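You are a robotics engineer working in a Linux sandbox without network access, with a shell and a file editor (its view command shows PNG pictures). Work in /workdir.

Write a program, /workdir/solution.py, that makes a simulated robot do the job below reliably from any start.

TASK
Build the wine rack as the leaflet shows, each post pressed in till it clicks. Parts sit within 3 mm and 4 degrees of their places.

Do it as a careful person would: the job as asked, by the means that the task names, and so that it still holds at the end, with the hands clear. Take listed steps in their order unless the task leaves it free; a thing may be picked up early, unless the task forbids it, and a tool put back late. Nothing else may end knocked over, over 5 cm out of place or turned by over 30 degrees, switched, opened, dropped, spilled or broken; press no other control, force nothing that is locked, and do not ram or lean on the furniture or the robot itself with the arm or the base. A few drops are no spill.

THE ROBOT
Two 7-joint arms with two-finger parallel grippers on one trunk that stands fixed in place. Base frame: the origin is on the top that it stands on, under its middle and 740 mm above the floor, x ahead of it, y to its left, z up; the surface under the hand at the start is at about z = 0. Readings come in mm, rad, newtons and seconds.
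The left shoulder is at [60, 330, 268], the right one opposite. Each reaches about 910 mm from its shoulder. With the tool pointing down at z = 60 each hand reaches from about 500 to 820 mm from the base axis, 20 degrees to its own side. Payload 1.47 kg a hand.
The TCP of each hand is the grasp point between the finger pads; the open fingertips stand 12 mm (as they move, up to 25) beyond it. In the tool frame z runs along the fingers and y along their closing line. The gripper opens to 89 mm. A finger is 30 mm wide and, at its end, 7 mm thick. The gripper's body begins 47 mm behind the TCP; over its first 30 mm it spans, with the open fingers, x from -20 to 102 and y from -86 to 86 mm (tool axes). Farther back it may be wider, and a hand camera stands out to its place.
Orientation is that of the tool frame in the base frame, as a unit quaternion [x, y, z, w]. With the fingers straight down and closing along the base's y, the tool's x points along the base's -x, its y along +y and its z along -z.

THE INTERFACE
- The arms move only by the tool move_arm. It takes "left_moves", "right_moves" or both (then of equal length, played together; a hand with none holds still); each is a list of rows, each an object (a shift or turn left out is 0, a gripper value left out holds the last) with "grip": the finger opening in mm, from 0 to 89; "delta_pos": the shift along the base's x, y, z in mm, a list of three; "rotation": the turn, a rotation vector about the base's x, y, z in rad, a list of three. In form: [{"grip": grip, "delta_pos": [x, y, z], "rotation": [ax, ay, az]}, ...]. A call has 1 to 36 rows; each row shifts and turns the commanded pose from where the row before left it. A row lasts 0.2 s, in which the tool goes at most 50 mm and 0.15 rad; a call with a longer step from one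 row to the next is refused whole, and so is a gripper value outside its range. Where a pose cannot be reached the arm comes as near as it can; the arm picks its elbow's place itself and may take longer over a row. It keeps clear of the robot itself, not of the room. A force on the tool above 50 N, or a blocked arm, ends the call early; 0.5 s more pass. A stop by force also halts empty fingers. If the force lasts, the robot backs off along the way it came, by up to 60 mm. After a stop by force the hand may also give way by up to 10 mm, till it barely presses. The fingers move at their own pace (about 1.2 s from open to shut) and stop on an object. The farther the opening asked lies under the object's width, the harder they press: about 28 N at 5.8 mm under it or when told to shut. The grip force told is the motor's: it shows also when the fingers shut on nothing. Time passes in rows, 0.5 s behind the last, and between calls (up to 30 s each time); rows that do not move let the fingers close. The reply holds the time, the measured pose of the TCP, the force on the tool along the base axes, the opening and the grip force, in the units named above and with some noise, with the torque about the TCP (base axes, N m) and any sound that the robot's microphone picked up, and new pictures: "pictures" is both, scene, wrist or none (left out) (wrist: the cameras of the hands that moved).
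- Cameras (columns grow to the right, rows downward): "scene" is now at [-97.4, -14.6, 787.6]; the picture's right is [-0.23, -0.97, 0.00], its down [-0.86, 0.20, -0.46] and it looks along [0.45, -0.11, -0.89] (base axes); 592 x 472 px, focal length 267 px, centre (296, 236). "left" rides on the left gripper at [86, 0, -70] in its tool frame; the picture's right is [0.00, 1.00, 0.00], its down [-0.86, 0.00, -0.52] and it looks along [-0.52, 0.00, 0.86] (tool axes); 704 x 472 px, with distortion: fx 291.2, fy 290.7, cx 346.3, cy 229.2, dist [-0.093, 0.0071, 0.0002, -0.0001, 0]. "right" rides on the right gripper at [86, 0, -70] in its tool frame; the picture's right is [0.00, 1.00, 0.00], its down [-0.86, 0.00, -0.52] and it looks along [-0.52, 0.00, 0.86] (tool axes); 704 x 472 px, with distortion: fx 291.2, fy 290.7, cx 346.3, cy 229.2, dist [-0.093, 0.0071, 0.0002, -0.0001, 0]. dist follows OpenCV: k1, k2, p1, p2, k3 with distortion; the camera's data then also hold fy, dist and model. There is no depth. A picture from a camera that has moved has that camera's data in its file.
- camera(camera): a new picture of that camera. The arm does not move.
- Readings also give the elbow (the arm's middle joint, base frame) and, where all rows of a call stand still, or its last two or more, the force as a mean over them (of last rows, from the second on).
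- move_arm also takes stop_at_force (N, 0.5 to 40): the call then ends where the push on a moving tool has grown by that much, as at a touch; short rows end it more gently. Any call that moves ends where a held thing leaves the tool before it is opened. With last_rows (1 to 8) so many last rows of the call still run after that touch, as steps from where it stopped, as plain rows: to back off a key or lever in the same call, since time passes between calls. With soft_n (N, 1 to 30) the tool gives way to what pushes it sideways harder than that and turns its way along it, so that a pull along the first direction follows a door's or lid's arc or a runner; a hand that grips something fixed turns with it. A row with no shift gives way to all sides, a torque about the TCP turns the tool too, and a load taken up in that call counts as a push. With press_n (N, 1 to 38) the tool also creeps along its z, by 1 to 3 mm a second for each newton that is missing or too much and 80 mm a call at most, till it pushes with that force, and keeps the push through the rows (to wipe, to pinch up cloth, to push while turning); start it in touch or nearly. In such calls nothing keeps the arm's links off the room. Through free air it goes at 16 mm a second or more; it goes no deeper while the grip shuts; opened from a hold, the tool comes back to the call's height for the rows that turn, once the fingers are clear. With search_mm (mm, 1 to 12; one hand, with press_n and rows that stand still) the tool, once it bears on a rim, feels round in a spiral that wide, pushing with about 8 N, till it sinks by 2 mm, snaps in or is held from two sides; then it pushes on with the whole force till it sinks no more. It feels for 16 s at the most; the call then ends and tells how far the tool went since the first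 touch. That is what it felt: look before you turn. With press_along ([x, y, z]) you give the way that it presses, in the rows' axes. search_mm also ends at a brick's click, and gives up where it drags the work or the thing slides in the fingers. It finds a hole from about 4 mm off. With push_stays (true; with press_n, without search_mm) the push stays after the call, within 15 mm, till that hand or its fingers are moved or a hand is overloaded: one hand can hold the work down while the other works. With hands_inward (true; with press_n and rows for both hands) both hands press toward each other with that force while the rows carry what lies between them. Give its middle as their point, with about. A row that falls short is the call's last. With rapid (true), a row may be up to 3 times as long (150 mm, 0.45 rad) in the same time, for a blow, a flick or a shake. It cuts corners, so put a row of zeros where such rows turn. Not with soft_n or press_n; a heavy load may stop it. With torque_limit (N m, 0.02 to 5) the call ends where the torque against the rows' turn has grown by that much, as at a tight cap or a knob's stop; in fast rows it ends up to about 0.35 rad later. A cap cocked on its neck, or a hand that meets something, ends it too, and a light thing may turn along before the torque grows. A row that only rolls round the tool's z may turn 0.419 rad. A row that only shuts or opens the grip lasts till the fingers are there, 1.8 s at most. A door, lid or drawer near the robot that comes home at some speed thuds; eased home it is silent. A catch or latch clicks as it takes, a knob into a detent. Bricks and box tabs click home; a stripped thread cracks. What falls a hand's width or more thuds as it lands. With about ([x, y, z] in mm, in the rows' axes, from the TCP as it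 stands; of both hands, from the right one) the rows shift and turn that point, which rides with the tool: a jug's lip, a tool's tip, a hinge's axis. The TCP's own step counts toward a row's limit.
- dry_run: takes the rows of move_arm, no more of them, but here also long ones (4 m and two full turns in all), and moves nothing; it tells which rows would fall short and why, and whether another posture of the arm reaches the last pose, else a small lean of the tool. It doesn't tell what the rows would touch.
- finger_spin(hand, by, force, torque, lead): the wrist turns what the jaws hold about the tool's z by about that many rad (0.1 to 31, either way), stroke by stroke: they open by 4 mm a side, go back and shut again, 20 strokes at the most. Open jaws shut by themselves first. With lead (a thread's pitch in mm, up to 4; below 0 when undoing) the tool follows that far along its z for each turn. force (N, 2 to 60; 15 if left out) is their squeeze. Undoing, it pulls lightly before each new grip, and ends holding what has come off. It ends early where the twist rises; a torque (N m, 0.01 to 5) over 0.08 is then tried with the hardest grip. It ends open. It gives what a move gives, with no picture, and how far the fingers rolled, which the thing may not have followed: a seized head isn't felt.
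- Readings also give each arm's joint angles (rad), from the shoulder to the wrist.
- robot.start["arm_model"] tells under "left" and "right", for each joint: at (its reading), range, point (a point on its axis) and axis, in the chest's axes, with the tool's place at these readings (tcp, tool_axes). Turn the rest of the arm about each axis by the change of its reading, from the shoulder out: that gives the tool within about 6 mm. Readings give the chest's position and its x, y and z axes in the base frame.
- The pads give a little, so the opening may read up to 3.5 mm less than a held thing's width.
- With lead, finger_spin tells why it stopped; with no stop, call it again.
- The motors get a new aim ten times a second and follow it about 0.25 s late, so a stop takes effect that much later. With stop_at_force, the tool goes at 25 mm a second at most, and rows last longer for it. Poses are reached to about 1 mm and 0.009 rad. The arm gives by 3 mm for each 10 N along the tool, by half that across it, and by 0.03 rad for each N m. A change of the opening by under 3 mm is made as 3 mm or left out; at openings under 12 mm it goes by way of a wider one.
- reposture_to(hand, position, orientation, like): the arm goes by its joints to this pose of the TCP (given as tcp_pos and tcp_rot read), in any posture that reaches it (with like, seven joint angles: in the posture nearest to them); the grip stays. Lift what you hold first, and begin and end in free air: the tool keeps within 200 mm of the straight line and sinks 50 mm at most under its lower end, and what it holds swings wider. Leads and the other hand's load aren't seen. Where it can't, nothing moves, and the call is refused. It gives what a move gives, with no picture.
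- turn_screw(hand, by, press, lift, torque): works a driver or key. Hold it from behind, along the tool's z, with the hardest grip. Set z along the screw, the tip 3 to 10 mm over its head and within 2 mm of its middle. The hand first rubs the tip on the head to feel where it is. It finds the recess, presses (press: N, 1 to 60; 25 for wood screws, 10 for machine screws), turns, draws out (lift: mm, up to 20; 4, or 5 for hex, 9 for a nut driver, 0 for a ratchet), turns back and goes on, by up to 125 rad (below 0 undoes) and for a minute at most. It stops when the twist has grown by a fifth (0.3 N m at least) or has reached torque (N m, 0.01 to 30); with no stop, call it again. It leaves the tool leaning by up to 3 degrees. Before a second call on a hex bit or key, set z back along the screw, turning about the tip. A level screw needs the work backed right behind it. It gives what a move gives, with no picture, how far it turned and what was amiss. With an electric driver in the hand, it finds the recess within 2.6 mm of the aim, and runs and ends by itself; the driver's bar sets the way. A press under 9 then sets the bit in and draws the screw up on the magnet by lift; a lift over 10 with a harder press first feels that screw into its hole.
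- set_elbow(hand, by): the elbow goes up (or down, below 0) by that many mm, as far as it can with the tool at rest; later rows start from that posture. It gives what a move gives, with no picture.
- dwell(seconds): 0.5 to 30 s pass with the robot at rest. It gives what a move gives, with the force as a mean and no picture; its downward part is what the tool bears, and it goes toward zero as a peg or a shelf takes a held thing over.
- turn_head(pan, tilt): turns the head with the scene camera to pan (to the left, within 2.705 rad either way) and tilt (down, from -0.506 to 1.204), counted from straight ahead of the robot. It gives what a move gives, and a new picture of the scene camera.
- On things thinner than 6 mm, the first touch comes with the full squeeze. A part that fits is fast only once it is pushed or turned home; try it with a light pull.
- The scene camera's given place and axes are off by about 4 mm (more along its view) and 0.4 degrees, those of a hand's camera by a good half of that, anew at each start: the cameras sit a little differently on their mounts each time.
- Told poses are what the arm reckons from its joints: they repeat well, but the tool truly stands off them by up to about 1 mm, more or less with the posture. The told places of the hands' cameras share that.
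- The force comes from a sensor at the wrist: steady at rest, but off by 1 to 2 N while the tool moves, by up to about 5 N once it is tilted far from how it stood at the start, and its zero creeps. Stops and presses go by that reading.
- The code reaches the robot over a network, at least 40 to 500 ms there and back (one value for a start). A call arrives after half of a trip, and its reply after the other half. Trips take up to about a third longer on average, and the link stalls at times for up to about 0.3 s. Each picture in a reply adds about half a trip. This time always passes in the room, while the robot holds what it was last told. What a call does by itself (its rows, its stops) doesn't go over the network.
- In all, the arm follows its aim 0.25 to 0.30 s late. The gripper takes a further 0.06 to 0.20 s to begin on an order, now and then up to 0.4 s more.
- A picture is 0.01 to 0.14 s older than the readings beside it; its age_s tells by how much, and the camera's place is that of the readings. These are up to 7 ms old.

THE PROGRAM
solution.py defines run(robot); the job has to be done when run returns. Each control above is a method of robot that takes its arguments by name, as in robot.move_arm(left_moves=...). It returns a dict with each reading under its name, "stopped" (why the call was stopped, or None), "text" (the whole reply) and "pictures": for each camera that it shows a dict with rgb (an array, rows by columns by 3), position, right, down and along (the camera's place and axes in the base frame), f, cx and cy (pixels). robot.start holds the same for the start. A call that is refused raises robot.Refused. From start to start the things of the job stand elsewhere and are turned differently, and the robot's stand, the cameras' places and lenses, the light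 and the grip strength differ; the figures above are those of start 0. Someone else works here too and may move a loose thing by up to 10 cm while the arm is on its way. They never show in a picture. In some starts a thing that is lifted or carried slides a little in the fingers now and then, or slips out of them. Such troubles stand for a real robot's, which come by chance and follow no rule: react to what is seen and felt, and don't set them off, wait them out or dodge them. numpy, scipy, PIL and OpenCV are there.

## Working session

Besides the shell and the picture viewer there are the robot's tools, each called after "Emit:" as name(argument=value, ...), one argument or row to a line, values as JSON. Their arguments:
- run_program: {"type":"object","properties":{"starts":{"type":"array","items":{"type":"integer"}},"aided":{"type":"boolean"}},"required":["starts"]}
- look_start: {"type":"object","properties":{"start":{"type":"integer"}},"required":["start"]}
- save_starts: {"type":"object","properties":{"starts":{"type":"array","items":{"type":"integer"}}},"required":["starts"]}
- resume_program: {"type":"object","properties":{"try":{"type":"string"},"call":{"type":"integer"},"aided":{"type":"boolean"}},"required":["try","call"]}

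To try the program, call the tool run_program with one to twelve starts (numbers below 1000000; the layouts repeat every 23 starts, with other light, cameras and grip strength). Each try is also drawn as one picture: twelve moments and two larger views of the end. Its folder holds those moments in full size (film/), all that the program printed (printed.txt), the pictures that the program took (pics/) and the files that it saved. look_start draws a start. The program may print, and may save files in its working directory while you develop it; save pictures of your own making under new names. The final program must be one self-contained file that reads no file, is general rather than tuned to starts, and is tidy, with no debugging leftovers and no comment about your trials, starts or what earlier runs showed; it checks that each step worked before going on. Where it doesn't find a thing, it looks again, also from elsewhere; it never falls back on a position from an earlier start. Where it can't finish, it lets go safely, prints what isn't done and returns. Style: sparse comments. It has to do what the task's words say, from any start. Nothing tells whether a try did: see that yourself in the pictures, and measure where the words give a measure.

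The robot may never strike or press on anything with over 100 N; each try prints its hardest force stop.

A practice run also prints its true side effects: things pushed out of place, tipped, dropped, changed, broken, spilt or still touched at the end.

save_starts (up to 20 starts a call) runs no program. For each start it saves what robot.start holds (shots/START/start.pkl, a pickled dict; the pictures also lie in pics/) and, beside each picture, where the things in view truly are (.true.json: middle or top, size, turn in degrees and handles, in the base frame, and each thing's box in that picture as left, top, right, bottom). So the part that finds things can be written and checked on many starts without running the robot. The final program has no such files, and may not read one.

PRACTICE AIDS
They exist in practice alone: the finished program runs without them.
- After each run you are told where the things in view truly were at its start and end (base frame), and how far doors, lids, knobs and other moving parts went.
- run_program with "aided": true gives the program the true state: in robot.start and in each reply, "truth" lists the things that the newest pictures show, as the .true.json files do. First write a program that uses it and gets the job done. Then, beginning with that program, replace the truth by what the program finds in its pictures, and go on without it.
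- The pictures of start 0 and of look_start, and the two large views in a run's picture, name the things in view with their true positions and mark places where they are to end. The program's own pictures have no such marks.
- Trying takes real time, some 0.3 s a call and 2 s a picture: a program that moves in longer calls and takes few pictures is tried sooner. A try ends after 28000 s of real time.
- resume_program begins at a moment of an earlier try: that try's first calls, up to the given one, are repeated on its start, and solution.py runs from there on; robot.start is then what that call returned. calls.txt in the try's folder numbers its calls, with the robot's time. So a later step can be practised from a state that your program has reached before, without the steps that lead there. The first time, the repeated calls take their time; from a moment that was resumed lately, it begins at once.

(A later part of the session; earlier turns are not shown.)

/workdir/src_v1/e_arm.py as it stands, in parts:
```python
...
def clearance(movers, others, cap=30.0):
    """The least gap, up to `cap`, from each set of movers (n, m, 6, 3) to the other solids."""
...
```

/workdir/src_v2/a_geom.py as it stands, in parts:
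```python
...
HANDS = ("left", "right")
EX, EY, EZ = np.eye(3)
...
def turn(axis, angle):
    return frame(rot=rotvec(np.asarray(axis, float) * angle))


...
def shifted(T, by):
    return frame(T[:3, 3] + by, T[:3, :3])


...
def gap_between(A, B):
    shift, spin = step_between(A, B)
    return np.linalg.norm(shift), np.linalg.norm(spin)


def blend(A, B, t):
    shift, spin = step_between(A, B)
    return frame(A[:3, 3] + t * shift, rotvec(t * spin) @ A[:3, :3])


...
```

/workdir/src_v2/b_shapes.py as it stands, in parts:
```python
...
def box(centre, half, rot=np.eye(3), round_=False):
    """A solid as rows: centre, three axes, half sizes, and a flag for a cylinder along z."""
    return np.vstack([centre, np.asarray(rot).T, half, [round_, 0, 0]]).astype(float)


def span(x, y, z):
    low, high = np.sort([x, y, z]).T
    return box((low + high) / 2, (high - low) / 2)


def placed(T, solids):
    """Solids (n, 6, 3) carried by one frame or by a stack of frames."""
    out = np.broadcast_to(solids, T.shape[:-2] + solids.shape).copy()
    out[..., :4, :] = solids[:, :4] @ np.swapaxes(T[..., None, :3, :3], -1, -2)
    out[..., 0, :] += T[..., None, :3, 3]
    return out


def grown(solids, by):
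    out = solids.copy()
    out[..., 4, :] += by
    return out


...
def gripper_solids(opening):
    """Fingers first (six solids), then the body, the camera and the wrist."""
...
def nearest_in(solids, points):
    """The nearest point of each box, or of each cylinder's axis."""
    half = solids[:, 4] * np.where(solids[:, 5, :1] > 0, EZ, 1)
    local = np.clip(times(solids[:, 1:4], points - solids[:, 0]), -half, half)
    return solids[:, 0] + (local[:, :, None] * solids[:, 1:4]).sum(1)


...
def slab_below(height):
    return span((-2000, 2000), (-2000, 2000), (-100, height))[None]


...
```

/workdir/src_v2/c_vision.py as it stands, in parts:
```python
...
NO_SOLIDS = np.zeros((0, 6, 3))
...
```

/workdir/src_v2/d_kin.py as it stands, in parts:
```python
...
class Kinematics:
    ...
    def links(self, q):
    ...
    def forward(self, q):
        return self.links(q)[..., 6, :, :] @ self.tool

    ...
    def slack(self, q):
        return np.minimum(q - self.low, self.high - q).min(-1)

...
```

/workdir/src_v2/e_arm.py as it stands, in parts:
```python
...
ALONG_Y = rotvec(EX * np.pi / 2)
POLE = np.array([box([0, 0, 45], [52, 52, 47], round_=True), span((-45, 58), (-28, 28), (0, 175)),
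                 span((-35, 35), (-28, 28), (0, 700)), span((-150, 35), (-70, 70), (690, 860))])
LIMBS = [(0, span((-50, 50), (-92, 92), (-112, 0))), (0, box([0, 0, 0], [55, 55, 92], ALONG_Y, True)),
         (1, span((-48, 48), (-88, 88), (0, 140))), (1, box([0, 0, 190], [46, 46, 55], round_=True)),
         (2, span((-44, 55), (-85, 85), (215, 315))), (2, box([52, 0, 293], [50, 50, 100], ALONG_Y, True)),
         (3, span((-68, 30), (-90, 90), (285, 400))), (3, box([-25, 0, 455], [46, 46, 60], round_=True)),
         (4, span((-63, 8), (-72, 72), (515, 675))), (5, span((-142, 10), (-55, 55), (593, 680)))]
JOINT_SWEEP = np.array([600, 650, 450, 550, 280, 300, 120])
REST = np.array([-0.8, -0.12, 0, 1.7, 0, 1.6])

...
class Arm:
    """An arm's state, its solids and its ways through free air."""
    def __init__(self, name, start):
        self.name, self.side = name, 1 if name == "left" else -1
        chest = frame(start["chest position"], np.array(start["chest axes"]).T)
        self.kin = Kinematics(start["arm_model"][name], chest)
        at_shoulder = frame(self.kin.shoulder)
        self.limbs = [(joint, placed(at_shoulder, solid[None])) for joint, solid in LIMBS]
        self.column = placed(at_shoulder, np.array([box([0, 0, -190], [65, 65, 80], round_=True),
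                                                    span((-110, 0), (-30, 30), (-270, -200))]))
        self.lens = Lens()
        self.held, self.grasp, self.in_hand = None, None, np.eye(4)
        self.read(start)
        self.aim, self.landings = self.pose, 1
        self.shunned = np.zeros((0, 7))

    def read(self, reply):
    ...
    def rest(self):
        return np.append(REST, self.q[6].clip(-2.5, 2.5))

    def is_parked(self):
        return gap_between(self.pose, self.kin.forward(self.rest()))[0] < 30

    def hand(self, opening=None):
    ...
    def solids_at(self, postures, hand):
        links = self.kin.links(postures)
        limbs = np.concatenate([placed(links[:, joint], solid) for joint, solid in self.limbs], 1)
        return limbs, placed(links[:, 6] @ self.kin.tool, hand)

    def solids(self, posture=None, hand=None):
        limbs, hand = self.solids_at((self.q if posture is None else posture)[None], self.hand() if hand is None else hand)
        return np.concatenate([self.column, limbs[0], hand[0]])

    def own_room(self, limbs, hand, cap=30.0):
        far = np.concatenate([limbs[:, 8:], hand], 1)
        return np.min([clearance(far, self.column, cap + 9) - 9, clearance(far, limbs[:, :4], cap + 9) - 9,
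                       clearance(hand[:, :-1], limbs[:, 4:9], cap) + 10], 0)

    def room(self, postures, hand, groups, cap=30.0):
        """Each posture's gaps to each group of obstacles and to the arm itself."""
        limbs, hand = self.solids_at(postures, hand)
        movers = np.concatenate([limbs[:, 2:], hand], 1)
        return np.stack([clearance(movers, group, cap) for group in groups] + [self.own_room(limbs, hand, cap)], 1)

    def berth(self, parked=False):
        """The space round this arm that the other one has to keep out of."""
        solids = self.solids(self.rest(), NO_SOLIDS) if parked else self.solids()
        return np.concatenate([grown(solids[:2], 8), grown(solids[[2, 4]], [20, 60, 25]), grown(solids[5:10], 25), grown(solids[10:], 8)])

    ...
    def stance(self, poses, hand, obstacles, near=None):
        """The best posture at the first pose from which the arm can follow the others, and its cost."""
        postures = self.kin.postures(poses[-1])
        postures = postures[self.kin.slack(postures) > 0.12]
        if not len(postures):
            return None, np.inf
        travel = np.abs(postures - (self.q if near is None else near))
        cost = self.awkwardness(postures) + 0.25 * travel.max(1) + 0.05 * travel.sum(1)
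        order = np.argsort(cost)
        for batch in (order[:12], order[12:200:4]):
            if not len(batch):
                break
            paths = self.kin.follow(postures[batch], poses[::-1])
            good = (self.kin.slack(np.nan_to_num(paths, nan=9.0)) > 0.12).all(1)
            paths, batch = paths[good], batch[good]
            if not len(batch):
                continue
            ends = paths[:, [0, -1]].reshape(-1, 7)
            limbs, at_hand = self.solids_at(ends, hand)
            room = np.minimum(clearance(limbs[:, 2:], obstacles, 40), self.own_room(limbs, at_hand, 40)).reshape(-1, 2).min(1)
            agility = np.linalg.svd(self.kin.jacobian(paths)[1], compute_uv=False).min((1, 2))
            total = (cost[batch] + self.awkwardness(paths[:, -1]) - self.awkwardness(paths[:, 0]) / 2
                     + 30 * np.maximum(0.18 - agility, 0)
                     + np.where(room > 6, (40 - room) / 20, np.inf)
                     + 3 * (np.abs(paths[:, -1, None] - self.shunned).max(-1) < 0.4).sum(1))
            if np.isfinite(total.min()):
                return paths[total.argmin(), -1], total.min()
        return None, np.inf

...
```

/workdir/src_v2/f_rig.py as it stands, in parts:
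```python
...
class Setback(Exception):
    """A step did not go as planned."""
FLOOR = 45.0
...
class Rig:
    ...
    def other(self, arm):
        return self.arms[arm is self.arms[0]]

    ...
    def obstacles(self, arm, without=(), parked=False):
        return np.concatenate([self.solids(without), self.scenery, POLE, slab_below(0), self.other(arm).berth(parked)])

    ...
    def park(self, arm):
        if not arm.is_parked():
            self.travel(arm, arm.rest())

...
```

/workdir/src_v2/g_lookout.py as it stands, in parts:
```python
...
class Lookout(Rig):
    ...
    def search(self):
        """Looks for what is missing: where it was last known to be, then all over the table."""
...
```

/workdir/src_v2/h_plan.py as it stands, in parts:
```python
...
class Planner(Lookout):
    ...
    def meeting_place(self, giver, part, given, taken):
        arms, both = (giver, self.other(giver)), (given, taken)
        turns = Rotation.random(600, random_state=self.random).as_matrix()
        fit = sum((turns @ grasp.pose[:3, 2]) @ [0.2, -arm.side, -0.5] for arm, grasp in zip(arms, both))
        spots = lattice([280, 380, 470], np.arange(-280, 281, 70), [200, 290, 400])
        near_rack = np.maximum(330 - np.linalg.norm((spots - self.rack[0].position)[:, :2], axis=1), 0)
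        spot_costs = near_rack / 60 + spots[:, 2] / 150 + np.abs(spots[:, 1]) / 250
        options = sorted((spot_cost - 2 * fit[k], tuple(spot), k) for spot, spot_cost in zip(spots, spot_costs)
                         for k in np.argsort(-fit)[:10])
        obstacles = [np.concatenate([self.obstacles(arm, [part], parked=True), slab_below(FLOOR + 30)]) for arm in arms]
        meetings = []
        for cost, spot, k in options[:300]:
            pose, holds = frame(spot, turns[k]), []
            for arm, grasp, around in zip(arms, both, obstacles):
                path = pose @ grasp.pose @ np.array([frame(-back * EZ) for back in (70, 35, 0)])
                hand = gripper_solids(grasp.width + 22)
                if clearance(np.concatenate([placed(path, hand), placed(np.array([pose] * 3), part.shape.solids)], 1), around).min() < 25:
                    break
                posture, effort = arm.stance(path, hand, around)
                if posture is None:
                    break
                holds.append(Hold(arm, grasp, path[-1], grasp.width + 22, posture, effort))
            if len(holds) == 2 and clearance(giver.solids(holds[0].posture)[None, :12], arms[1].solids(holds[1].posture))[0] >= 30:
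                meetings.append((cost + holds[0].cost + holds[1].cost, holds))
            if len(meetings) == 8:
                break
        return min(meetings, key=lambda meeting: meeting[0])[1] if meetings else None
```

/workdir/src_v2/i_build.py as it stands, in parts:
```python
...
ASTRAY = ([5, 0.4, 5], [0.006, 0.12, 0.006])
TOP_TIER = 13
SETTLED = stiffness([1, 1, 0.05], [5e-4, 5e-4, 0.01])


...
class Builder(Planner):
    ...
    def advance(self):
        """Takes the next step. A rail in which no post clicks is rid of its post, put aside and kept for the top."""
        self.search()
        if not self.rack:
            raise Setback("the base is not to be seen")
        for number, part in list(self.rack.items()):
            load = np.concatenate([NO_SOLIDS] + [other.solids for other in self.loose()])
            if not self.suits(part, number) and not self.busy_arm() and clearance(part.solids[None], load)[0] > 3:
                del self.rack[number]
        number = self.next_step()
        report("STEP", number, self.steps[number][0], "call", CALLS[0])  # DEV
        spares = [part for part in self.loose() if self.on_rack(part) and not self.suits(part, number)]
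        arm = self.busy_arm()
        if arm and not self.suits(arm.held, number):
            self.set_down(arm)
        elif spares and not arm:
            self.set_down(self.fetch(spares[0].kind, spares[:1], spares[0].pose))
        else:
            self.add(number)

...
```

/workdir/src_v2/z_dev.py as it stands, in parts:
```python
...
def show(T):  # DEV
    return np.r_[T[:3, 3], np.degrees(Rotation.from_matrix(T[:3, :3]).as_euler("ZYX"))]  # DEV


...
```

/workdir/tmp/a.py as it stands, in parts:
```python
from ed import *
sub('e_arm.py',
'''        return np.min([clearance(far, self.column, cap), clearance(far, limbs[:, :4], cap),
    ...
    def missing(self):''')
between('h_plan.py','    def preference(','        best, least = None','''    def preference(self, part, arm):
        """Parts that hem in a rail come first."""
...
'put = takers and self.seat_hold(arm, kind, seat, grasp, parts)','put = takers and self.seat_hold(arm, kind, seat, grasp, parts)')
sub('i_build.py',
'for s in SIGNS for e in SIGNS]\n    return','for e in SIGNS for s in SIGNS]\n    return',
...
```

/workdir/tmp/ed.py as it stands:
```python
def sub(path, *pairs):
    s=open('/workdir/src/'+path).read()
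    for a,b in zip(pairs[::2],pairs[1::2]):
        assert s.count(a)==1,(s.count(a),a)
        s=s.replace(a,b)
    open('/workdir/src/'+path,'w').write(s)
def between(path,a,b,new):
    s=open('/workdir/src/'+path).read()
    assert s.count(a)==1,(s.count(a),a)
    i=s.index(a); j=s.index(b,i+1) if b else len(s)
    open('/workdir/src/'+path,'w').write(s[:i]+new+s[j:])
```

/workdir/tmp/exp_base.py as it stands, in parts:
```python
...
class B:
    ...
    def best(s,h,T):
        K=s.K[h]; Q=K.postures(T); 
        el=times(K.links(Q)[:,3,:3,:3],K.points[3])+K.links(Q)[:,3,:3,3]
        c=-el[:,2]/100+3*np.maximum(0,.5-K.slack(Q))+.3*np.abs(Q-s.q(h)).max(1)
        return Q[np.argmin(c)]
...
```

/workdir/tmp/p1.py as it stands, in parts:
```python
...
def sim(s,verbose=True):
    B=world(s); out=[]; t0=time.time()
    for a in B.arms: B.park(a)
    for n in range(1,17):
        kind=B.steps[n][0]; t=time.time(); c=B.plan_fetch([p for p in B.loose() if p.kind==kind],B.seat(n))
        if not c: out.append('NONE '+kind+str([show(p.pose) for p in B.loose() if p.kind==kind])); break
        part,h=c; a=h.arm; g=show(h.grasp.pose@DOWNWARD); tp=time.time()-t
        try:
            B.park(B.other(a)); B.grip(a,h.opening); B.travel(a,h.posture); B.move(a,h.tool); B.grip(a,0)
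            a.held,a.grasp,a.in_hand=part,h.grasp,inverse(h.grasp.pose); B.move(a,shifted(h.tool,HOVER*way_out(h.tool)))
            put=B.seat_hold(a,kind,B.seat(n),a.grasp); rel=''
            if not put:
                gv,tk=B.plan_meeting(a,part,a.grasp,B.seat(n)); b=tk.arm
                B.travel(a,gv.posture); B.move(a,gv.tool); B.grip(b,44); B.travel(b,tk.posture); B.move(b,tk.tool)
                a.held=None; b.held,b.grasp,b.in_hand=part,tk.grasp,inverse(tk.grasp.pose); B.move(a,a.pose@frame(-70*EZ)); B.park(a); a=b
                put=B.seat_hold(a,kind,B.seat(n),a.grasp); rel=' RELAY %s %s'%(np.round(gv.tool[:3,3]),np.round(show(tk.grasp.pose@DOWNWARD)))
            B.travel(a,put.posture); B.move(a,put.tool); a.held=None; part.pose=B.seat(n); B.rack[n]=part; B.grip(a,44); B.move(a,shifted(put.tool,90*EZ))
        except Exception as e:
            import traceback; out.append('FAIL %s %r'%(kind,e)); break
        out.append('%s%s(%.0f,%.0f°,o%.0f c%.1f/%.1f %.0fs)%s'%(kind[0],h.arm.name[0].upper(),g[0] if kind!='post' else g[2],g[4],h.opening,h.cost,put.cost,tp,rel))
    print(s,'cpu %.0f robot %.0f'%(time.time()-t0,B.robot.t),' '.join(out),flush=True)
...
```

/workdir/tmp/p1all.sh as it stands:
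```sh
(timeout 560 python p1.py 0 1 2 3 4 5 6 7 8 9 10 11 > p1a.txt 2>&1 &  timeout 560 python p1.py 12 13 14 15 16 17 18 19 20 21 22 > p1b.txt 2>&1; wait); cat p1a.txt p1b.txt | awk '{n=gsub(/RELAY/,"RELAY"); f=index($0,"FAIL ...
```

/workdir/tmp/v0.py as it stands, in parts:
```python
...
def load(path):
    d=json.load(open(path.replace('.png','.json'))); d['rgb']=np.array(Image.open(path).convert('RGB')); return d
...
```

```bash
cd /workdir/tmp && cp -r ../src ../src_v3 && python - <<'EOF'
from ed import *
between('e_arm.py','LIMBS = [','JOINT_SWEEP','''LIMBS = [(0, span((-50, 50), (-55, 65), (-112, 0))), (0, box([0, 38, 0], [52, 52, 90], ALONG_Y, True)),
         (1, span((-50, 50), (-46, 128), (0, 160))), (1, box([0, 0, 195], [46, 46, 55], round_=True)),
         (2, span((-42, 55), (-55, 70), (215, 315))), (2, box([52, -12, 293], [50, 50, 92], ALONG_Y, True)),
         (3, span((-68, 30), (-104, 52), (285, 410))), (3, box([-25, 0, 455], [46, 46, 60], round_=True)),
         (4, span((-65, 12), (-88, 52), (510, 680))), (5, span((-142, 15), (-55, 55), (590, 680)))]
''')
sub('e_arm.py','REST = np.array([-0.8, -0.12, 0, 1.7, 0, 1.6])','REST = np.array([0.5, -0.12, -1.3, 1.7, 0, 1.6])',
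'''        self.limbs = [(joint, placed(at_shoulder, solid[None])) for joint, solid in LIMBS]
''','''        mirrored = at_shoulder @ np.diag([1, -self.side, 1, 1])  # the limbs are given for the right arm
        self.limbs = [(joint, placed(mirrored, solid[None])) for joint, solid in LIMBS]
''',
'movers = np.concatenate([limbs[:, 2:], hand], 1)','movers = np.concatenate([limbs[:, 1:], hand], 1)',
'clearance(limbs[:, 2:], obstacles, 40)','clearance(limbs[:, 1:], obstacles, 40)')
EOF
cat > e10.py <<'EOF'
from fake import *
import re
E=pickle.load(open('/workdir/runs/018_start0/env.pkl','rb'))
d=pickle.load(open('/workdir/shots/0/start.pkl','rb')); L,R=[Arm(h,d) for h in HANDS]
H=gripper_solids(22); out=[]
for e in E:
    if e[0]!='dry': continue
    _,q,qo,a,b,text=e
    m=re.search(r'\(row (\d+): the arm would meet ([^;]*);',text)
    if not m or int(m[1])<6: continue
    T=blend(a,b,(int(m[1])-4)/30); O=R.solids(qo,NO_SOLIDS)
    out.append((m[2],show(T).round(),[round(clearance(placed(T,H)[None],O[i:i+1],300)[0]) for i in range(8)]))
for o in sorted(out,key=lambda o:-min(o[2]))[:40]: print(o)
print(np.percentile([min(o[2]) for o in out],[0,10,25,50,75,90,100]))
r=[]
for e in E:
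    if e[0]=='real':
        limbs,hand=L.solids_at(e[4][None],H); r.append((round(L.own_room(limbs,hand)[0]),str(e[-1])[:130]))
print(sorted(r)[:30]); print([x for x in r if x[1]!='[]'])
print(show(L.kin.forward(L.rest())))
EOF
python e10.py
```

```text
('the other arm', array([ 255., -135.,   50.,   45.,  -23.,  180.]), [110, 191, 89, 26, 39, 202, 259, 290])
('the other arm', array([ 250., -141.,   50., -135.,   23., -180.]), [59, 107, 81, 18, 35, 199, 256, 287])
('the other arm', array([ 193., -197.,  150.,   45.,    0.,  180.]), [105, 162, 87, 18, 18, 108, 134, 163])
('the other arm', array([ 165., -225.,  150.,   45.,   23.,  180.]), [59, 122, 63, 18, 26, 152, 166, 187])
('the other arm', array([ 193., -197.,  250.,   45.,    0.,  180.]), [125, 218, 103, 24, 18, 100, 76, 79])
('the other arm', array([ 176., -214.,  330.,   45.,   23.,  180.]), [172, 273, 88, 12, 12, 116, 108, 108])
('the other arm', array([ 244., -146.,  150., -135.,   23., -180.]), [63, 143, 51, 10, 10, 116, 161, 192])
('the other arm', array([ 273., -273.,  330.,   15.,  -23.,  180.]), [205, 300, 136, 72, 11, 66, 24, 10])
('the other arm', array([ 244., -146.,  150.,   45.,  -23.,  180.]), [141, 225, 92, 13, 10, 116, 161, 192])
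('the other arm', array([ 187., -203.,   50.,  -45.,    0.,  180.]), [51, 98, 55, 6, 10, 166, 223, 257])
('the other arm', array([ 199., -192.,  250.,  -45.,    0.,  180.]), [129, 222, 71, 4, 4, 98, 84, 85])
('the other arm', array([ 199., -192.,  250.,  -45.,  -23.,  180.]), [127, 219, 67, 4, 4, 98, 84, 98])
('the other arm', array([ 199., -192.,  250.,  -45.,   23.,  180.]), [127, 220, 67, 4, 4, 104, 89, 88])
('the other arm', array([ 199., -192.,  250.,  135.,    0.,  180.]), [129, 222, 71, 4, 4, 98, 84, 85])
('the other arm', array([ 199., -192.,  250.,  135.,  -23.,  180.]), [127, 220, 67, 4, 4, 103, 89, 88])
('the other arm', array([ 199., -192.,  250.,  135.,   23.,  180.]), [127, 219, 67, 4, 4, 98, 84, 98])
('the other arm', array([ 233., -158.,  250., -135.,    0., -180.]), [152, 260, 74, 2, 2, 100, 132, 127])
('the other arm', array([ 182., -208.,   50.,   45.,    0.,  180.]), [71, 130, 65, 2, 2, 161, 221, 255])
('the other arm', array([ 182., -208.,   50.,  135.,    0.,  180.]), [43, 91, 47, 2, 2, 161, 221, 255])
('the other arm', array([ 311., -263.,   50.,   15.,  -23.,  180.]), [96, 189, 56, 1, 40, 202, 260, 283])
('the other arm', array([ 157., -304.,   50.,   15.,   23.,  180.]), [12, 69, 22, 1, 13, 177, 234, 259])
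('the other arm', array([ 210., -180.,  330.,   45.,  -23.,  180.]), [199, 298, 144, 58, 1, 44, 19, 10])
('the other arm', array([ 176., -214.,  330.,   45.,    0.,  180.]), [163, 269, 91, 20, 0, 76, 52, 42])
('the other arm', array([ 127.,  -79.,  150., -105.,   23.,  180.]), [63, 137, 35, 18, -2, 108, 150, 198])
('the other arm', array([ 193., -197.,  150.,  -45.,    0.,  180.]), [66, 158, 59, -2, 8, 108, 134, 163])
('the other arm', array([127., -79., 150.,  75., -23., 180.]), [141, 219, 77, 18, -2, 108, 150, 198])
('the other arm', array([  94., -203.,  150.,   75.,   23.,  180.]), [44, 103, 33, -2, 4, 128, 139, 187])
('the other arm', array([ 117., -118.,  330.,   75.,  -23.,  180.]), [205, 299, 136, 72, -2, 37, 1, 21])
('the other arm', array([ 303., -265.,  150.,   15.,  -23.,  180.]), [133, 229, 69, 11, -3, 118, 165, 188])
("the robot's body", array([ 131., -259.,   50.,   45.,   23.,  180.]), [12, 55, 37, -3, 15, 170, 226, 259])
('the other arm', array([ 250., -141.,  250., -135.,   23., -180.]), [119, 223, 66, -4, -4, 100, 87, 104])
('the other arm', array([ 193., -197.,  330.,  -45.,    0.,  180.]), [175, 280, 110, 36, -4, 80, 66, 56])
('the other arm', array([ 193., -197.,  330.,  -45.,  -23.,  180.]), [172, 277, 108, 34, -4, 80, 65, 61])
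('the other arm', array([ 165., -225.,  250.,   45.,   23.,  180.]), [92, 195, 59, -4, 9, 119, 119, 124])
('the other arm', array([ 193., -197.,  330.,  135.,    0.,  180.]), [175, 280, 110, 36, -4, 80, 66, 56])
('the other arm', array([ 193., -197.,  330.,  135.,   23.,  180.]), [172, 277, 108, 34, -4, 80, 65, 62])
('the other arm', array([ 303., -265.,   50., -165.,   23., -180.]), [43, 105, 48, -5, 36, 199, 257, 280])
('the other arm', array([ 288., -269.,  330., -165.,   23., -180.]), [178, 287, 73, 27, -5, 61, 40, 21])
('the other arm', array([ 125.,  -87.,   50., -105.,   23.,  180.]), [43, 85, 48, -5, 25, 188, 239, 287])
('the other arm', array([ 218., -288.,  250.,   15.,    0.,  180.]), [104, 211, 66, 3, -5, 84, 52, 63])
[-40.  -25.4 -20.  -11.   -4.    4.   26. ]
[(-11, '[]'), (-6, '[]'), (-4, '[]'), (-4, '[]'), (-4, '[]'), (0, '[]'), (0, '[]'), (0, '[]'), (0, '[]'), (1, '[]'), (1, '[]'), (2, '[]'), (3, '[]'), (3, '[]'), (3, '[]'), (3, '[]'), (3, '[]'), (3, '[]'), (4, '[]'), (4, '[]'), (4, '[]'), (4, '[]'), (5, '[]'), (5, '[]'), (5, '[]'), (5, '[]'), (6, '[]'), (6, '[]'), (6, '[]'), (7, '["left hand out of reach, approached as far as the arm can: row 1 (row 1: the arm would meet the robot\'s body; short by 7.0 mm and')]
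[(7, '["left hand out of reach, approached as far as the arm can: row 1 (row 1: the arm would meet the robot\'s body; short by 7.0 mm and'), (18, '["left hand out of reach, approached as far as the arm can: row 1 (row 1: the arm would meet the robot\'s body; short by 11.0 mm an')]
[357.34 648.72 351.4  -83.96  -9.7  178.64]
```

```bash
cd /workdir/tmp && python - <<'EOF'
from ed import *
sub('e_arm.py','np.concatenate([grown(solids[:2], 8), grown(solids[[2, 4]], [20, 60, 25]), grown(solids[5:10], 25), grown(solids[10:], 8)])',
'np.concatenate([grown(solids[:2], 10), grown(solids[2:10], 27), grown(solids[10:], 8)])')
EOF
cat > e11.py <<'EOF'
from fake import *
E=pickle.load(open('/workdir/runs/018_start0/env.pkl','rb'))
d=pickle.load(open('/workdir/shots/0/start.pkl','rb')); L,R=[Arm(h,d) for h in HANDS]
H=gripper_solids(22)
for e in E:
    if e[0]=='real':
      for q in (e[3],):
        if not np.isfinite(q).all(): continue
        limbs,hand=L.solids_at(q[None],H); far=np.concatenate([limbs[:,8:],hand],1); r=L.own_room(limbs,hand)[0]
        if str(e[-1])!='[]' or r<-3: print(str(e[-1])!='[]',q,show(e[5]).round(),round(r),clearance(far,L.column,99).round(),[round(clearance(far,limbs[:,i:i+1],99)[0]) for i in range(4)],clearance(hand[:,:-1],limbs[:,4:9],99).round())
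EOF
python e11.py; time sh p1all.sh
```

```text
True [ 1.13 -1.6   0.39  2.95 -0.09  1.66 -1.84] [ 149.  229.  241. -170.   29. -180.] 0 [71.] [12, 9, 51, 99] [51.]
False [ 0.23 -1.12  0.2   2.81 -2.67 -1.03  2.51] [163. 182. 228. -48. -29. 180.] -13 [99.] [33, -4, 10, 99] [42.]
False [ 0.3  -1.17  0.15  2.83 -2.74 -1.05  2.57] [154. 194. 228. -48. -29. 180.] -16 [99.] [22, -7, 7, 99] [43.]
True [-0.35 -1.55 -0.15  3.02 -0.15  1.67 -0.3 ] [161. 395. 190.   4.   0. 180.] 7 [33.] [18, 16, 64, 90] [52.]
0(cpu 17, t 207, relay 1) ; 1(cpu 14, t 221, relay 1) ; 2(cpu 14, t 225, relay 1) ; 3(cpu 13, t 207, relay 1) ; 4(cpu 6, t 190, relay 0) ; 5(cpu 14, t 210, relay 1) ; 6(cpu 7, t 196, relay 0) ; 7(cpu 11, t 220, relay 0) ; 8(cpu 7, t 186, relay 0) ; 9(cpu 14, t 213, relay 1) ; 10(cpu 7, t 196, relay 0) ; 11(cpu 6, t 194, relay 0) ; 12(cpu 18, t 207, relay 0) FAIL top bar Setback('the right arm found no free way'); 13(cpu 19, t 189, relay 0) FAIL top bar Setback('the left arm found no free way'); 14(cpu 17, t 210, relay 1) ; 15(cpu 10, t 203, relay 0) ; 16(cpu 7, t 193, relay 0) ; 17(cpu 6, t 193, relay 0) ; 18(cpu 8, t 204, relay 0) ; 19(cpu 10, t 192, relay 0) ; 20(cpu 8, t 197, relay 0) ; 21(cpu 6, t 199, relay 0) ; 22(cpu 10, t 204, relay 0) ; 
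real	2m11.338s
user	4m7.560s
sys	0m0.401s
```

```bash
cd /workdir/tmp && grep -E "^(12|13) " p1b.txt; cat > p3.py <<'EOF'
from p1 import *
import f_rig
orig=Rig.travel
def travel(self,arm,posture):
    q0=arm.q.copy()
    try: orig(self,arm,posture)
    except Setback:
        groups = [np.concatenate([self.solids(), self.scenery, POLE, slab_below(0)]), self.other(arm).berth(), slab_below(FLOOR)]
        print('FAILED',arm.name,q0,arm.q,posture,show(arm.pose),show(arm.kin.forward(posture)),arm.room(np.array([q0,posture]),arm.hand(),groups),sep='\n'); raise
Rig.travel=travel
for s in map(int,sys.argv[1:]): sim(s)
EOF
python p3.py 12 13
```

```text
12 cpu 18 robot 207 nL(0,-0°,o44 c1.7/0.9 0s) bL(0,-0°,o44 c1.1/0.9 0s) pL(20,-0°,o44 c0.6/0.4 1s) pL(20,-0°,o44 c0.9/0.3 0s) pL(20,-0°,o44 c1.8/0.9 0s) pR(20,-0°,o44 c0.7/1.0 1s) nR(0,-0°,o44 c1.7/0.6 0s) bL(0,-0°,o44 c1.5/0.4 0s) pR(20,-0°,o44 c1.0/0.5 1s) pR(20,-0°,o44 c1.5/0.5 1s) pR(20,-0°,o44 c3.8/0.4 1s) pR(20,-15°,o44 c1.5/1.0 1s) nR(-25,-0°,o35 c2.7/0.6 0s) bR(0,-0°,o44 c1.9/0.6 0s) tR(0,-0°,o44 c1.6/0.6 0s) FAIL top bar Setback('the right arm found no free way')
13 cpu 19 robot 189 nL(0,-0°,o44 c1.5/0.9 0s) bL(0,-0°,o44 c1.4/1.1 0s) pL(20,-0°,o44 c0.6/0.6 1s) pL(20,-0°,o44 c0.6/0.4 1s) pR(20,-0°,o44 c0.9/0.7 1s) pR(20,-0°,o44 c0.7/0.6 1s) nR(0,-0°,o44 c1.1/0.4 0s) bR(0,-0°,o44 c2.8/0.7 0s) pR(20,-0°,o44 c1.8/0.7 1s) pR(20,-15°,o44 c1.3/0.5 1s) pL(20,-0°,o44 c2.1/0.5 1s) pL(20,-15°,o44 c1.9/0.5 1s) nL(-25,-15°,o44 c1.5/0.9 0s) bR(0,-0°,o35 c2.9/0.4 1s) FAIL top bar Setback('the left arm found no free way')
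FAILED
right
[-0.79  0.22 -0.18  2.39  0.63  2.04  2.59]
[-0.79  0.22 -0.18  2.39  0.63  2.04  2.59]
[ 0.5  -0.12 -1.3   1.7   0.    1.6   2.5 ]
[ 270.44 -374.49  213.23 -177.12  -43.21   89.91]
[ 357.1  -648.64  351.55  171.58   -1.79  170.37]
[[30.   16.81 30.   30.  ]
 [30.   30.   30.   30.  ]]
12 cpu 19 robot 207 nL(0,-0°,o44 c1.7/0.9 0s) bL(0,-0°,o44 c1.1/0.9 0s) pL(20,-0°,o44 c0.6/0.4 0s) pL(20,-0°,o44 c0.9/0.3 0s) pL(20,-0°,o44 c1.8/0.9 0s) pR(20,-0°,o44 c0.7/1.0 1s) nR(0,-0°,o44 c1.7/0.6 0s) bL(0,-0°,o44 c1.5/0.4 0s) pR(20,-0°,o44 c1.0/0.5 1s) pR(20,-0°,o44 c1.5/0.5 1s) pR(20,-0°,o44 c3.8/0.4 1s) pR(20,-15°,o44 c1.5/1.0 1s) nR(-25,-0°,o35 c2.7/0.6 0s) bR(0,-0°,o44 c1.9/0.6 0s) tR(0,-0°,o44 c1.6/0.6 0s) FAIL top bar Setback('the right arm found no free way')
FAILED
left
[ 0.5  -0.12 -1.3   1.7   0.    1.6   1.99]
[ 0.5  -0.12 -1.3   1.7   0.    1.6   1.99]
[-0.65 -0.19 -0.03  2.36  0.46  1.86 -1.34]
[ 357.2   648.7   351.57  159.38    3.14 -170.73]
[284.5  361.81 244.86 -27.93 -11.17 124.26]
[[30.   30.   30.   30.  ]
 [30.    9.18 30.   30.  ]]
13 cpu 21 robot 189 nL(0,-0°,o44 c1.5/0.9 0s) bL(0,-0°,o44 c1.4/1.1 0s) pL(20,-0°,o44 c0.6/0.6 1s) pL(20,-0°,o44 c0.6/0.4 1s) pR(20,-0°,o44 c0.9/0.7 1s) pR(20,-0°,o44 c0.7/0.6 1s) nR(0,-0°,o44 c1.1/0.4 0s) bR(0,-0°,o44 c2.8/0.7 0s) pR(20,-0°,o44 c1.8/0.7 1s) pR(20,-15°,o44 c1.3/0.5 1s) pL(20,-0°,o44 c2.1/0.5 1s) pL(20,-15°,o44 c1.9/0.5 1s) nL(-25,-15°,o44 c1.5/0.9 0s) bR(0,-0°,o35 c2.9/0.4 1s) FAIL top bar Setback('the left arm found no free way')
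```

```bash
cd /workdir/tmp && grep -h "rep dq" ../runs/021*/trace.txt | awk '{print $6}' | sort -n | awk '{a[NR]=$1} END{print a[int(NR*.5)],a[int(NR*.9)],a[int(NR*.99)],a[NR]}'; python - <<'EOF'
from ed import *
sub('e_arm.py','''REST = np.array([0.5, -0.12, -1.3, 1.7, 0, 1.6])
''','''REST_TURNS = np.linspace(0.5, 1.7, 4)
''',
'''        self.shunned = np.zeros((0, 7))
''','''        self.shunned, self.rest_turn = np.zeros((0, 7)), REST_TURNS[0]
''',
'''        return np.append(REST, self.q[6].clip(-2.5, 2.5))

    def is_parked(self):
        return gap_between(self.pose, self.kin.forward(self.rest()))[0] < 30
''','''        """Elbow upright, hand out to the side, and the shoulder's hub turned away from the work."""
        return np.array([self.rest_turn, -0.12, -0.8 - self.rest_turn, 1.7, 0, 1.6, self.q[6].clip(-2.5, 2.5)])

    def is_parked(self):
        return gap_between(self.pose, self.kin.forward(self.rest()))[0] < 30 and abs(self.q[0] - self.rest_turn) < 0.3

    def hub_room(self, turns, obstacles):
        """The gap round the hub, which stands out from the shoulder, at these angles of the first joint."""
        return clearance(placed(self.kin.links(np.outer(turns, np.eye(7)[0]))[:, 0], self.limbs[1][1]), obstacles, 20)

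    def free_turns(self, obstacles):
        """The range of the first joint that the hub can sweep from its rest."""
        turns = np.linspace(self.kin.low[0], self.kin.high[0], 50)
        blocked = turns[self.hub_room(turns, obstacles) < 6]
        return (blocked[blocked < self.rest_turn].max(initial=-np.inf), blocked[blocked > self.rest_turn].min(initial=np.inf))
''',
'''        postures = self.kin.postures(poses[-1])
        postures = postures[self.kin.slack(postures) > 0.12]
''','''        postures, (low, high) = self.kin.postures(poses[-1]), self.free_turns(obstacles)
        postures = postures[(self.kin.slack(postures) > 0.12) & (low < postures[:, 0]) & (postures[:, 0] < high)]
''',
'''                                                    span((-110, 0), (-30, 30), (-270, -200))]))
''','''                                                    span((-110, 0), (-30, 30), (-270, -200))]))
        self.sweep = placed(at_shoulder, box([0, 0, 55], [145, 145, 110], round_=True)[None])
''')
sub('h_plan.py','''        obstacles = [np.concatenate([self.obstacles(arm, [part], parked=True), slab_below(FLOOR + 30)]) for arm in arms]
''','''        obstacles = [np.concatenate([self.obstacles(arm, [part], parked=True), grown(self.other(arm).sweep, 25), slab_below(FLOOR + 30)])
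                     for arm in arms]
''')
sub('i_build.py','''            raise Setback("the base is not to be seen")
''','''            raise Setback("the base is not to be seen")
        for arm in self.arms:
            arm.rest_turn = REST_TURNS[arm.hub_room(REST_TURNS, placed(self.rack[0].pose, WHOLE_RACK)).argmax()]
''',
'''TOP_TIER = 13
''','''TOP_TIER = 13
WHOLE_RACK = span((-126, 126), (-81, 81), (0, 265))[None]
''')
sub('../tmp/p1.py','''    for a in B.arms: B.park(a)
''','''    for a in B.arms: a.rest_turn = REST_TURNS[a.hub_room(REST_TURNS, placed(B.rack[0].pose, WHOLE_RACK)).argmax()]; B.park(a)
''')
EOF
time sh p1all.sh
```

```text
0.02 0.06 0.26 0.47
0(cpu 19, t 207, relay 1) ; 1(cpu 16, t 221, relay 1) ; 2(cpu 17, t 225, relay 1) ; 3(cpu 15, t 207, relay 1) ; 4(cpu 7, t 190, relay 0) ; 5(cpu 15, t 209, relay 1) ; 6(cpu 8, t 196, relay 0) ; 7(cpu 13, t 220, relay 0) ; 8(cpu 8, t 186, relay 0) ; 9(cpu 17, t 213, relay 1) ; 10(cpu 9, t 196, relay 0) ; 11(cpu 7, t 194, relay 0) ; 12(cpu 16, t 218, relay 1) ; 13(cpu 26, t 231, relay 2) ; 14(cpu 18, t 211, relay 1) ; 15(cpu 11, t 203, relay 0) ; 16(cpu 7, t 193, relay 0) ; 17(cpu 7, t 194, relay 0) ; 18(cpu 8, t 204, relay 0) ; 19(cpu 12, t 192, relay 0) ; 20(cpu 9, t 197, relay 0) ; 21(cpu 7, t 199, relay 0) ; 22(cpu 11, t 204, relay 0) ; 
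real	2m29.395s
user	4m39.242s
sys	0m0.422s
```

```bash
cd /workdir/tmp && cat > p4.py <<'EOF'
import p1; from p1 import *
w0=p1.world
def world(s):
    B=w0(s); rng=np.random.default_rng(s); base=B.rack[0]; start=base.pose
    others=np.concatenate([B.solids([base]),POLE,B.scenery]+[a.column for a in B.arms]); best=None
    for _ in range(300):
        a=rng.uniform(0,6.28); T=shifted(start,rng.uniform(60,100)*np.array([np.cos(a),np.sin(a),0]))@turn(EZ,rng.uniform(-.3,.3))
        if clearance(placed(T,base.shape.solids)[None],others)[0]>5:
            d=min(np.linalg.norm((nearest_in(placed(T,WHOLE_RACK),a.kin.shoulder[None])[0]-a.kin.shoulder)[:2]) for a in B.arms)
            if best is None or d<best[0]: best=d,T
    if best: base.pose=best[1]; print('   near',round(best[0]),show(best[1])[[0,1,3]].round())
    return B
p1.world=world
for s in map(int,sys.argv[1:]): p1.sim(s)
EOF
(timeout 560 python p4.py 0 1 2 3 4 5 6 7 8 9 10 11 > p1a.txt 2>&1 &  timeout 560 python p4.py 12 13 14 15 16 17 18 19 20 21 22 > p1b.txt 2>&1; wait); cat p1a.txt p1b.txt | awk '/near/{printf "%s ",$0; next}{n=gsub(/RELAY/,"RELAY"); f=index($0,"FAIL"); g=index($0,"NONE"); printf "%s(cpu %s, t %s, relay %d) %s%s\n", $1,$3,$5,n,(f?substr($0,f,100):""),(g?substr($0,g,200):"")}'
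```

```text
   near 81 [ 247. -202.   75.] 0(cpu 27, t 191, relay 0) FAIL top bar Setback('the right arm found no free way')
   near 85 [158. 122.  91.] 1(cpu 22, t 248, relay 1) 
   near 129 [ 184. -142.  -12.] 2(cpu 19, t 233, relay 1) 
   near 81 [177. 131. -25.] 3(cpu 27, t 220, relay 0) FAIL top bar Setback('the left arm found no free way')
   near 142 [288. 168. -84.] 4(cpu 12, t 189, relay 0) 
   near 86 [234. 173. -80.] 5(cpu 20, t 209, relay 1) 
   near 237 [ 381.  118. -175.] 6(cpu 8, t 191, relay 0) 
   near 79 [ 140. -140.   73.] 7(cpu 21, t 232, relay 0) 
   near 82 [225. 170. 163.] 8(cpu 22, t 201, relay 0) FAIL top bar Setback('the left arm found no free way')
   near 117 [ 175.  -90. -150.] 9(cpu 33, t 191, relay 0) NONE top bar[array([ 371., -581.,   16.,   40.,    0.,  180.])]
   near 113 [297. 287. -16.] 10(cpu 13, t 206, relay 0) 
   near 246 [359.  89.  90.] 11(cpu 9, t 196, relay 0) 
   near 280 [364.  26. -12.] 12(cpu 17, t 214, relay 1) 
   near 267 [366.  48. 100.] 13(cpu 26, t 226, relay 2) 
   near 119 [269. 163. -77.] 14(cpu 19, t 217, relay 1) 
   near 97 [261. 197. 104.] 15(cpu 12, t 204, relay 0) 
   near 169 [257.  83. 104.] 16(cpu 10, t 197, relay 0) 
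   near 83 [208. 155. -90.] 17(cpu 11, t 208, relay 0) 
   near 81 [ 214. -161. -171.] 18(cpu 12, t 222, relay 0) 
   near 136 [234. 114. 175.] 19(cpu 26, t 158, relay 0) NONE neck rail[array([194., 231.,  18.,  -2.,   0.,   0.])]
   near 174 [246.  65. -25.] 20(cpu 11, t 204, relay 0) 
   near 138 [ 308. -186.   61.] 21(cpu 9, t 203, relay 0) 
   near 163 [ 203.  131. -151.] 22(cpu 15, t 225, relay 0) 
```

```bash
cd /workdir && grep -n -E "REFUSED|SETBACK|STEP|down|search|SLID" runs/021_start83/trace.txt | cut -c1-250 | head -90
```

```text
51:STEP 1 neck rail call 39
78:    down [ 0.65  0.31 -0.19  0.11  0.03  0.01] [-0.5 -0.8  0.8] [] 
83:STEP 2 bottle rail call 65
96:    SLID
107:    down [ 0.44  0.26 -0.38  0.09 -0.03 -0.01] [ 0.  -1.   1.2] [] 
112:STEP 3 post call 87
140:    down [ 0.8  -0.29 -1.16  0.2  -0.06  0.03] [-0.2 -0.8  0.8] [] 
147:STEP 4 post call 109
173:    down [  0.54  -0.69 -12.38  -0.11  -0.09  -0.03] [ 0.1 -0.5 -0.5] [] 
174:   #128 t=237/381 right 3 rows [0 0 0]  {'press_n': 14, 'search_mm': 3, 'press_along': [0, 0, -1]} -> [280.6, -9.4, 112.2] F[0.0, 0.4, 6.2] w21.6 ['the right tool went since the first touch: [-0.6, -5.5, -0.3]']
175:    search [-2.72  3.97 -0.87 -1.56  0.23  0.23] [0.  0.4 6.2] [] ['the right tool went since the first touch: [-0.6, -5.5, -0.3]']
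182:STEP 5 post call 132
206:    SLID
218:    down [-0.1  -0.82 -2.19 -0.08  0.12 -0.13] [-0.8  0.3  0.7] [] 
225:STEP 6 post call 156
246:    SLID
258:    down [  0.41  -1.15 -13.73   0.16   0.04   0.11] [-1.  -0.1  0.6] [] 
259:   #175 t=324/474 left 3 rows [0 0 0]  {'press_n': 14, 'search_mm': 3, 'press_along': [0, 0, -1]} -> [263.1, 212.9, 111.4] F[0.7, -3.1, 6.4] w21.6 ['the left tool went since the first touch: [-3.2, 1.4, -0.6]']
260:    search [-1.46  2.59 -1.18  1.13  0.46  0.51] [ 0.7 -3.1  6.4] [] ['the left tool went since the first touch: [-3.2, 1.4, -0.6]']
267:STEP 7 neck rail call 179
294:    down [ 0.44  0.19 -0.21 -0.    0.14 -0.09] [-0.7  0.3  0.1] [] 
299:STEP 8 bottle rail call 201
313:    SLID
329:    down [-0.15  0.2  -1.78  0.19  0.08  0.23] [-1.   0.7  0.7] [] 
334:STEP 9 post call 225
348:    SLID
360:    down [ 0.34 -0.32 -2.04  0.16 -0.02  0.13] [-0.7 -0.3  1.2] [] 
367:STEP 10 post call 247
383:    SLID
395:    down [ 0.67 -0.09 -0.5   0.08  0.07  0.13] [-0.5  0.4  0.5] [] 
439:STEP 11 post call 293
452:    SLID
464:    down [ 1.01 -0.02 -0.81 -0.05  0.33  0.04] [-0.4  0.3 -1. ] ['snap'] 
468:STEP 8 bottle rail call 313
481:    SLID
483:   REFUSED [472.9  325.15 234.86  14.54 -43.45 153.25] [ 1.14 -0.79 -0.88  2.57  1.95 -0.44 -1.98] [ 1.01 -0.68 -0.46  2.51  0.96  0.42 -1.32] it found no way there; nothing moved
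484:   REFUSED [453.3  404.53 188.54  37.37 -35.67 145.93] [ 0.87 -0.72 -0.9   2.7   1.78 -0.3  -1.6 ] [ 1.01 -0.68 -0.46  2.51  0.96  0.42 -1.32] it found no way there; nothing moved
485:   REFUSED [504.63 353.86 248.74  14.81 -49.96 156.04] [ 0.93 -0.62 -0.78  2.59  1.76 -0.23 -1.79] [ 1.01 -0.68 -0.46  2.51  0.96  0.42 -1.32] it found no way there; nothing moved
486:   REFUSED [526.39 324.52 292.52  -7.68 -55.48 175.05] [ 1.13 -0.63 -0.8   2.48  1.72 -0.4  -1.94] [ 1.01 -0.68 -0.46  2.51  0.96  0.42 -1.32] it found no way there; nothing moved
487:   REFUSED [437.95 346.02 177.77  14.74 -34.63 164.83] [ 1.11 -0.62 -0.86  2.64  1.96 -0.5  -1.82] [ 1.01 -0.68 -0.46  2.51  0.96  0.42 -1.32] it found no way there; nothing moved
488:   REFUSED [496.28 324.92 243.46   2.32 -46.75 169.06] [ 1.17 -0.62 -0.83  2.53  1.83 -0.46 -1.89] [ 1.01 -0.68 -0.46  2.51  0.96  0.42 -1.32] it found no way there; nothing moved
489:SETBACK the left arm found no free way
490:STEP 8 bottle rail call 325
497:STEP 8 bottle rail call 331
512:    SLID
527:    down [  0.36  -0.68 -14.34   0.02   0.39   0.06] [-0.4  0.5  0.1] [] 
528:   #351 t=586/750 left 3 rows [0 0 0]  {'press_n': 14, 'search_mm': 3, 'press_along': [0, 0, -1]} -> [274.0, 128.1, 167.3] F[-0.9, -0.2, 1.0] w22.0 ['the left tool went since the first touch: [1.5, 2.2, -7.5]', 'stopped in row 3 (left hand): it s
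529:    search [-1.51 -2.25 -6.44 -0.07  1.01 -0.62] [-0.9 -0.2  1. ] [] ['the left tool went since the first touch: [1.5, 2.2, -7.5]']
530:SETBACK the bottle rail didn't go in
532:STEP 8 bottle rail call 352
536:    SLID
547:    down [ -0.34  -0.94 -14.39  -0.02   0.27   0.16] [-0.6  0.6  0.3] [] 
548:   #360 t=600/773 left 3 rows [0 0 0]  {'press_n': 14, 'search_mm': 3, 'press_along': [0, 0, -1]} -> [273.5, 127.1, 167.5] F[-0.9, -0.5, 1.1] w22.0 ['the left tool went since the first touch: [1.4, 2.3, -7.5]', 'stopped in row 3 (left hand): it s
549:    search [-2.02 -1.71 -6.7  -0.1   0.58 -0.18] [-0.9 -0.5  1.1] [] ['the left tool went since the first touch: [1.4, 2.3, -7.5]']
550:SETBACK the bottle rail didn't go in
552:STEP 8 bottle rail call 361
556:    SLID
567:    down [ -0.89  -0.31 -14.3    0.24   0.23  -0.13] [-0.4  0.3  0.3] [] 
568:   #369 t=614/795 left 3 rows [0 0 0]  {'press_n': 14, 'search_mm': 3, 'press_along': [0, 0, -1]} -> [272.2, 126.2, 167.5] F[-0.8, -0.5, 1.6] w22.0 ['the left tool went since the first touch: [-0.7, 2.2, -7.5]', 'stopped in row 3 (left hand): it 
569:    search [-2.36 -0.09 -6.72 -0.07  0.85 -0.66] [-0.8 -0.5  1.6] [] ['the left tool went since the first touch: [-0.7, 2.2, -7.5]']
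570:SETBACK the bottle rail didn't go in
573:   REFUSED [ 397.12  362.31  336.78   40.8   -37.87 -154.22] [-1.4  -0.17  1.73  1.94  2.52 -1.35 -1.75] [-0.48 -0.36  1.01  2.22  1.27 -0.04 -1.26] it found no way there; nothing moved
574:   REFUSED [ 519.23  365.64  213.45  -16.93  -34.17 -150.1 ] [-1.25  0.03  1.61  2.35  1.89 -0.61 -1.91] [-0.48 -0.36  1.01  2.22  1.27 -0.04 -1.26] it found no way there; nothing moved
575:   REFUSED [ 533.78  341.83  201.95   -7.24  -38.94 -161.73] [-1.08  0.1   1.45  2.34  1.83 -0.57 -1.72] [-0.48 -0.36  1.01  2.22  1.27 -0.04 -1.26] it found no way there; nothing moved
576:   REFUSED [ 520.81  365.94  265.21    2.19  -42.48 -155.74] [-1.19 -0.01  1.56  2.21  2.03 -0.76 -1.78] [-0.48 -0.36  1.01  2.22  1.27 -0.04 -1.26] it found no way there; nothing moved
577:   REFUSED [ 361.98  409.85  152.69   21.18  -13.27 -167.27] [-1.57  0.42  1.84  2.45  2.23 -1.   -1.87] [-0.48 -0.36  1.01  2.22  1.27 -0.04 -1.26] it found no way there; nothing moved
578:   REFUSED [463.42 380.76 152.27  15.98 -22.53 178.99] [-1.43  0.41  1.65  2.29  2.21 -0.7  -2.03] [-0.48 -0.36  1.01  2.22  1.27 -0.04 -1.26] it found no way there; nothing moved
579:SETBACK the left arm found no free way
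580:STEP 8 bottle rail call 371
584:    SLID
595:    down [ -1.38  -0.16 -14.54   0.14   0.11   0.14] [-0.6  0.2  0.3] [] 
596:   #379 t=637/831 left 3 rows [0 0 0]  {'press_n': 14, 'search_mm': 3, 'press_along': [0, 0, -1]} -> [272.4, 122.5, 163.2] F[-0.8, 0.3, 0.9] w22.0 ['the left tool went since the first touch: [-0.9, 1.2, -13.8]', 'stopped in row 3 (left hand): it 
597:    search [-1.03  0.03 -0.68  0.26 -0.89 -0.46] [-0.8  0.3  0.9] [] ['the left tool went since the first touch: [-0.9, 1.2, -13.8]']
602:STEP 10 post call 382
617:    SLID
631:    down [-0.03 -0.86 -1.   -0.01  0.21 -0.01] [-0.6  0.5  0.7] ['snap'] 
635:STEP 12 post call 404
649:    SLID
661:    down [ 0.    0.49 -2.2  -0.11  0.4  -0.14] [-0.6  0.1  0.8] [] 
670:STEP 13 neck rail call 428
685:    SLID
699:    down [-0.25  0.49 -1.38  0.21  0.12  0.01] [-0.1  0.7  0.4] [] 
704:STEP 14 bottle rail call 449
733:    down [ 0.59  0.66 -0.17  0.17  0.   -0.17] [ 0.1 -0.7  0.7] [] 
738:STEP 15 top bar call 473
759:    SLID
770:    down [ 0.26  0.33 -0.95 -0.08  0.06 -0.16] [-0.7  0.3  0.4] [] 
801:STEP 16 top bar call 518
811:SETBACK a top bar is not where it was
820:STEP 16 top bar call 536
```

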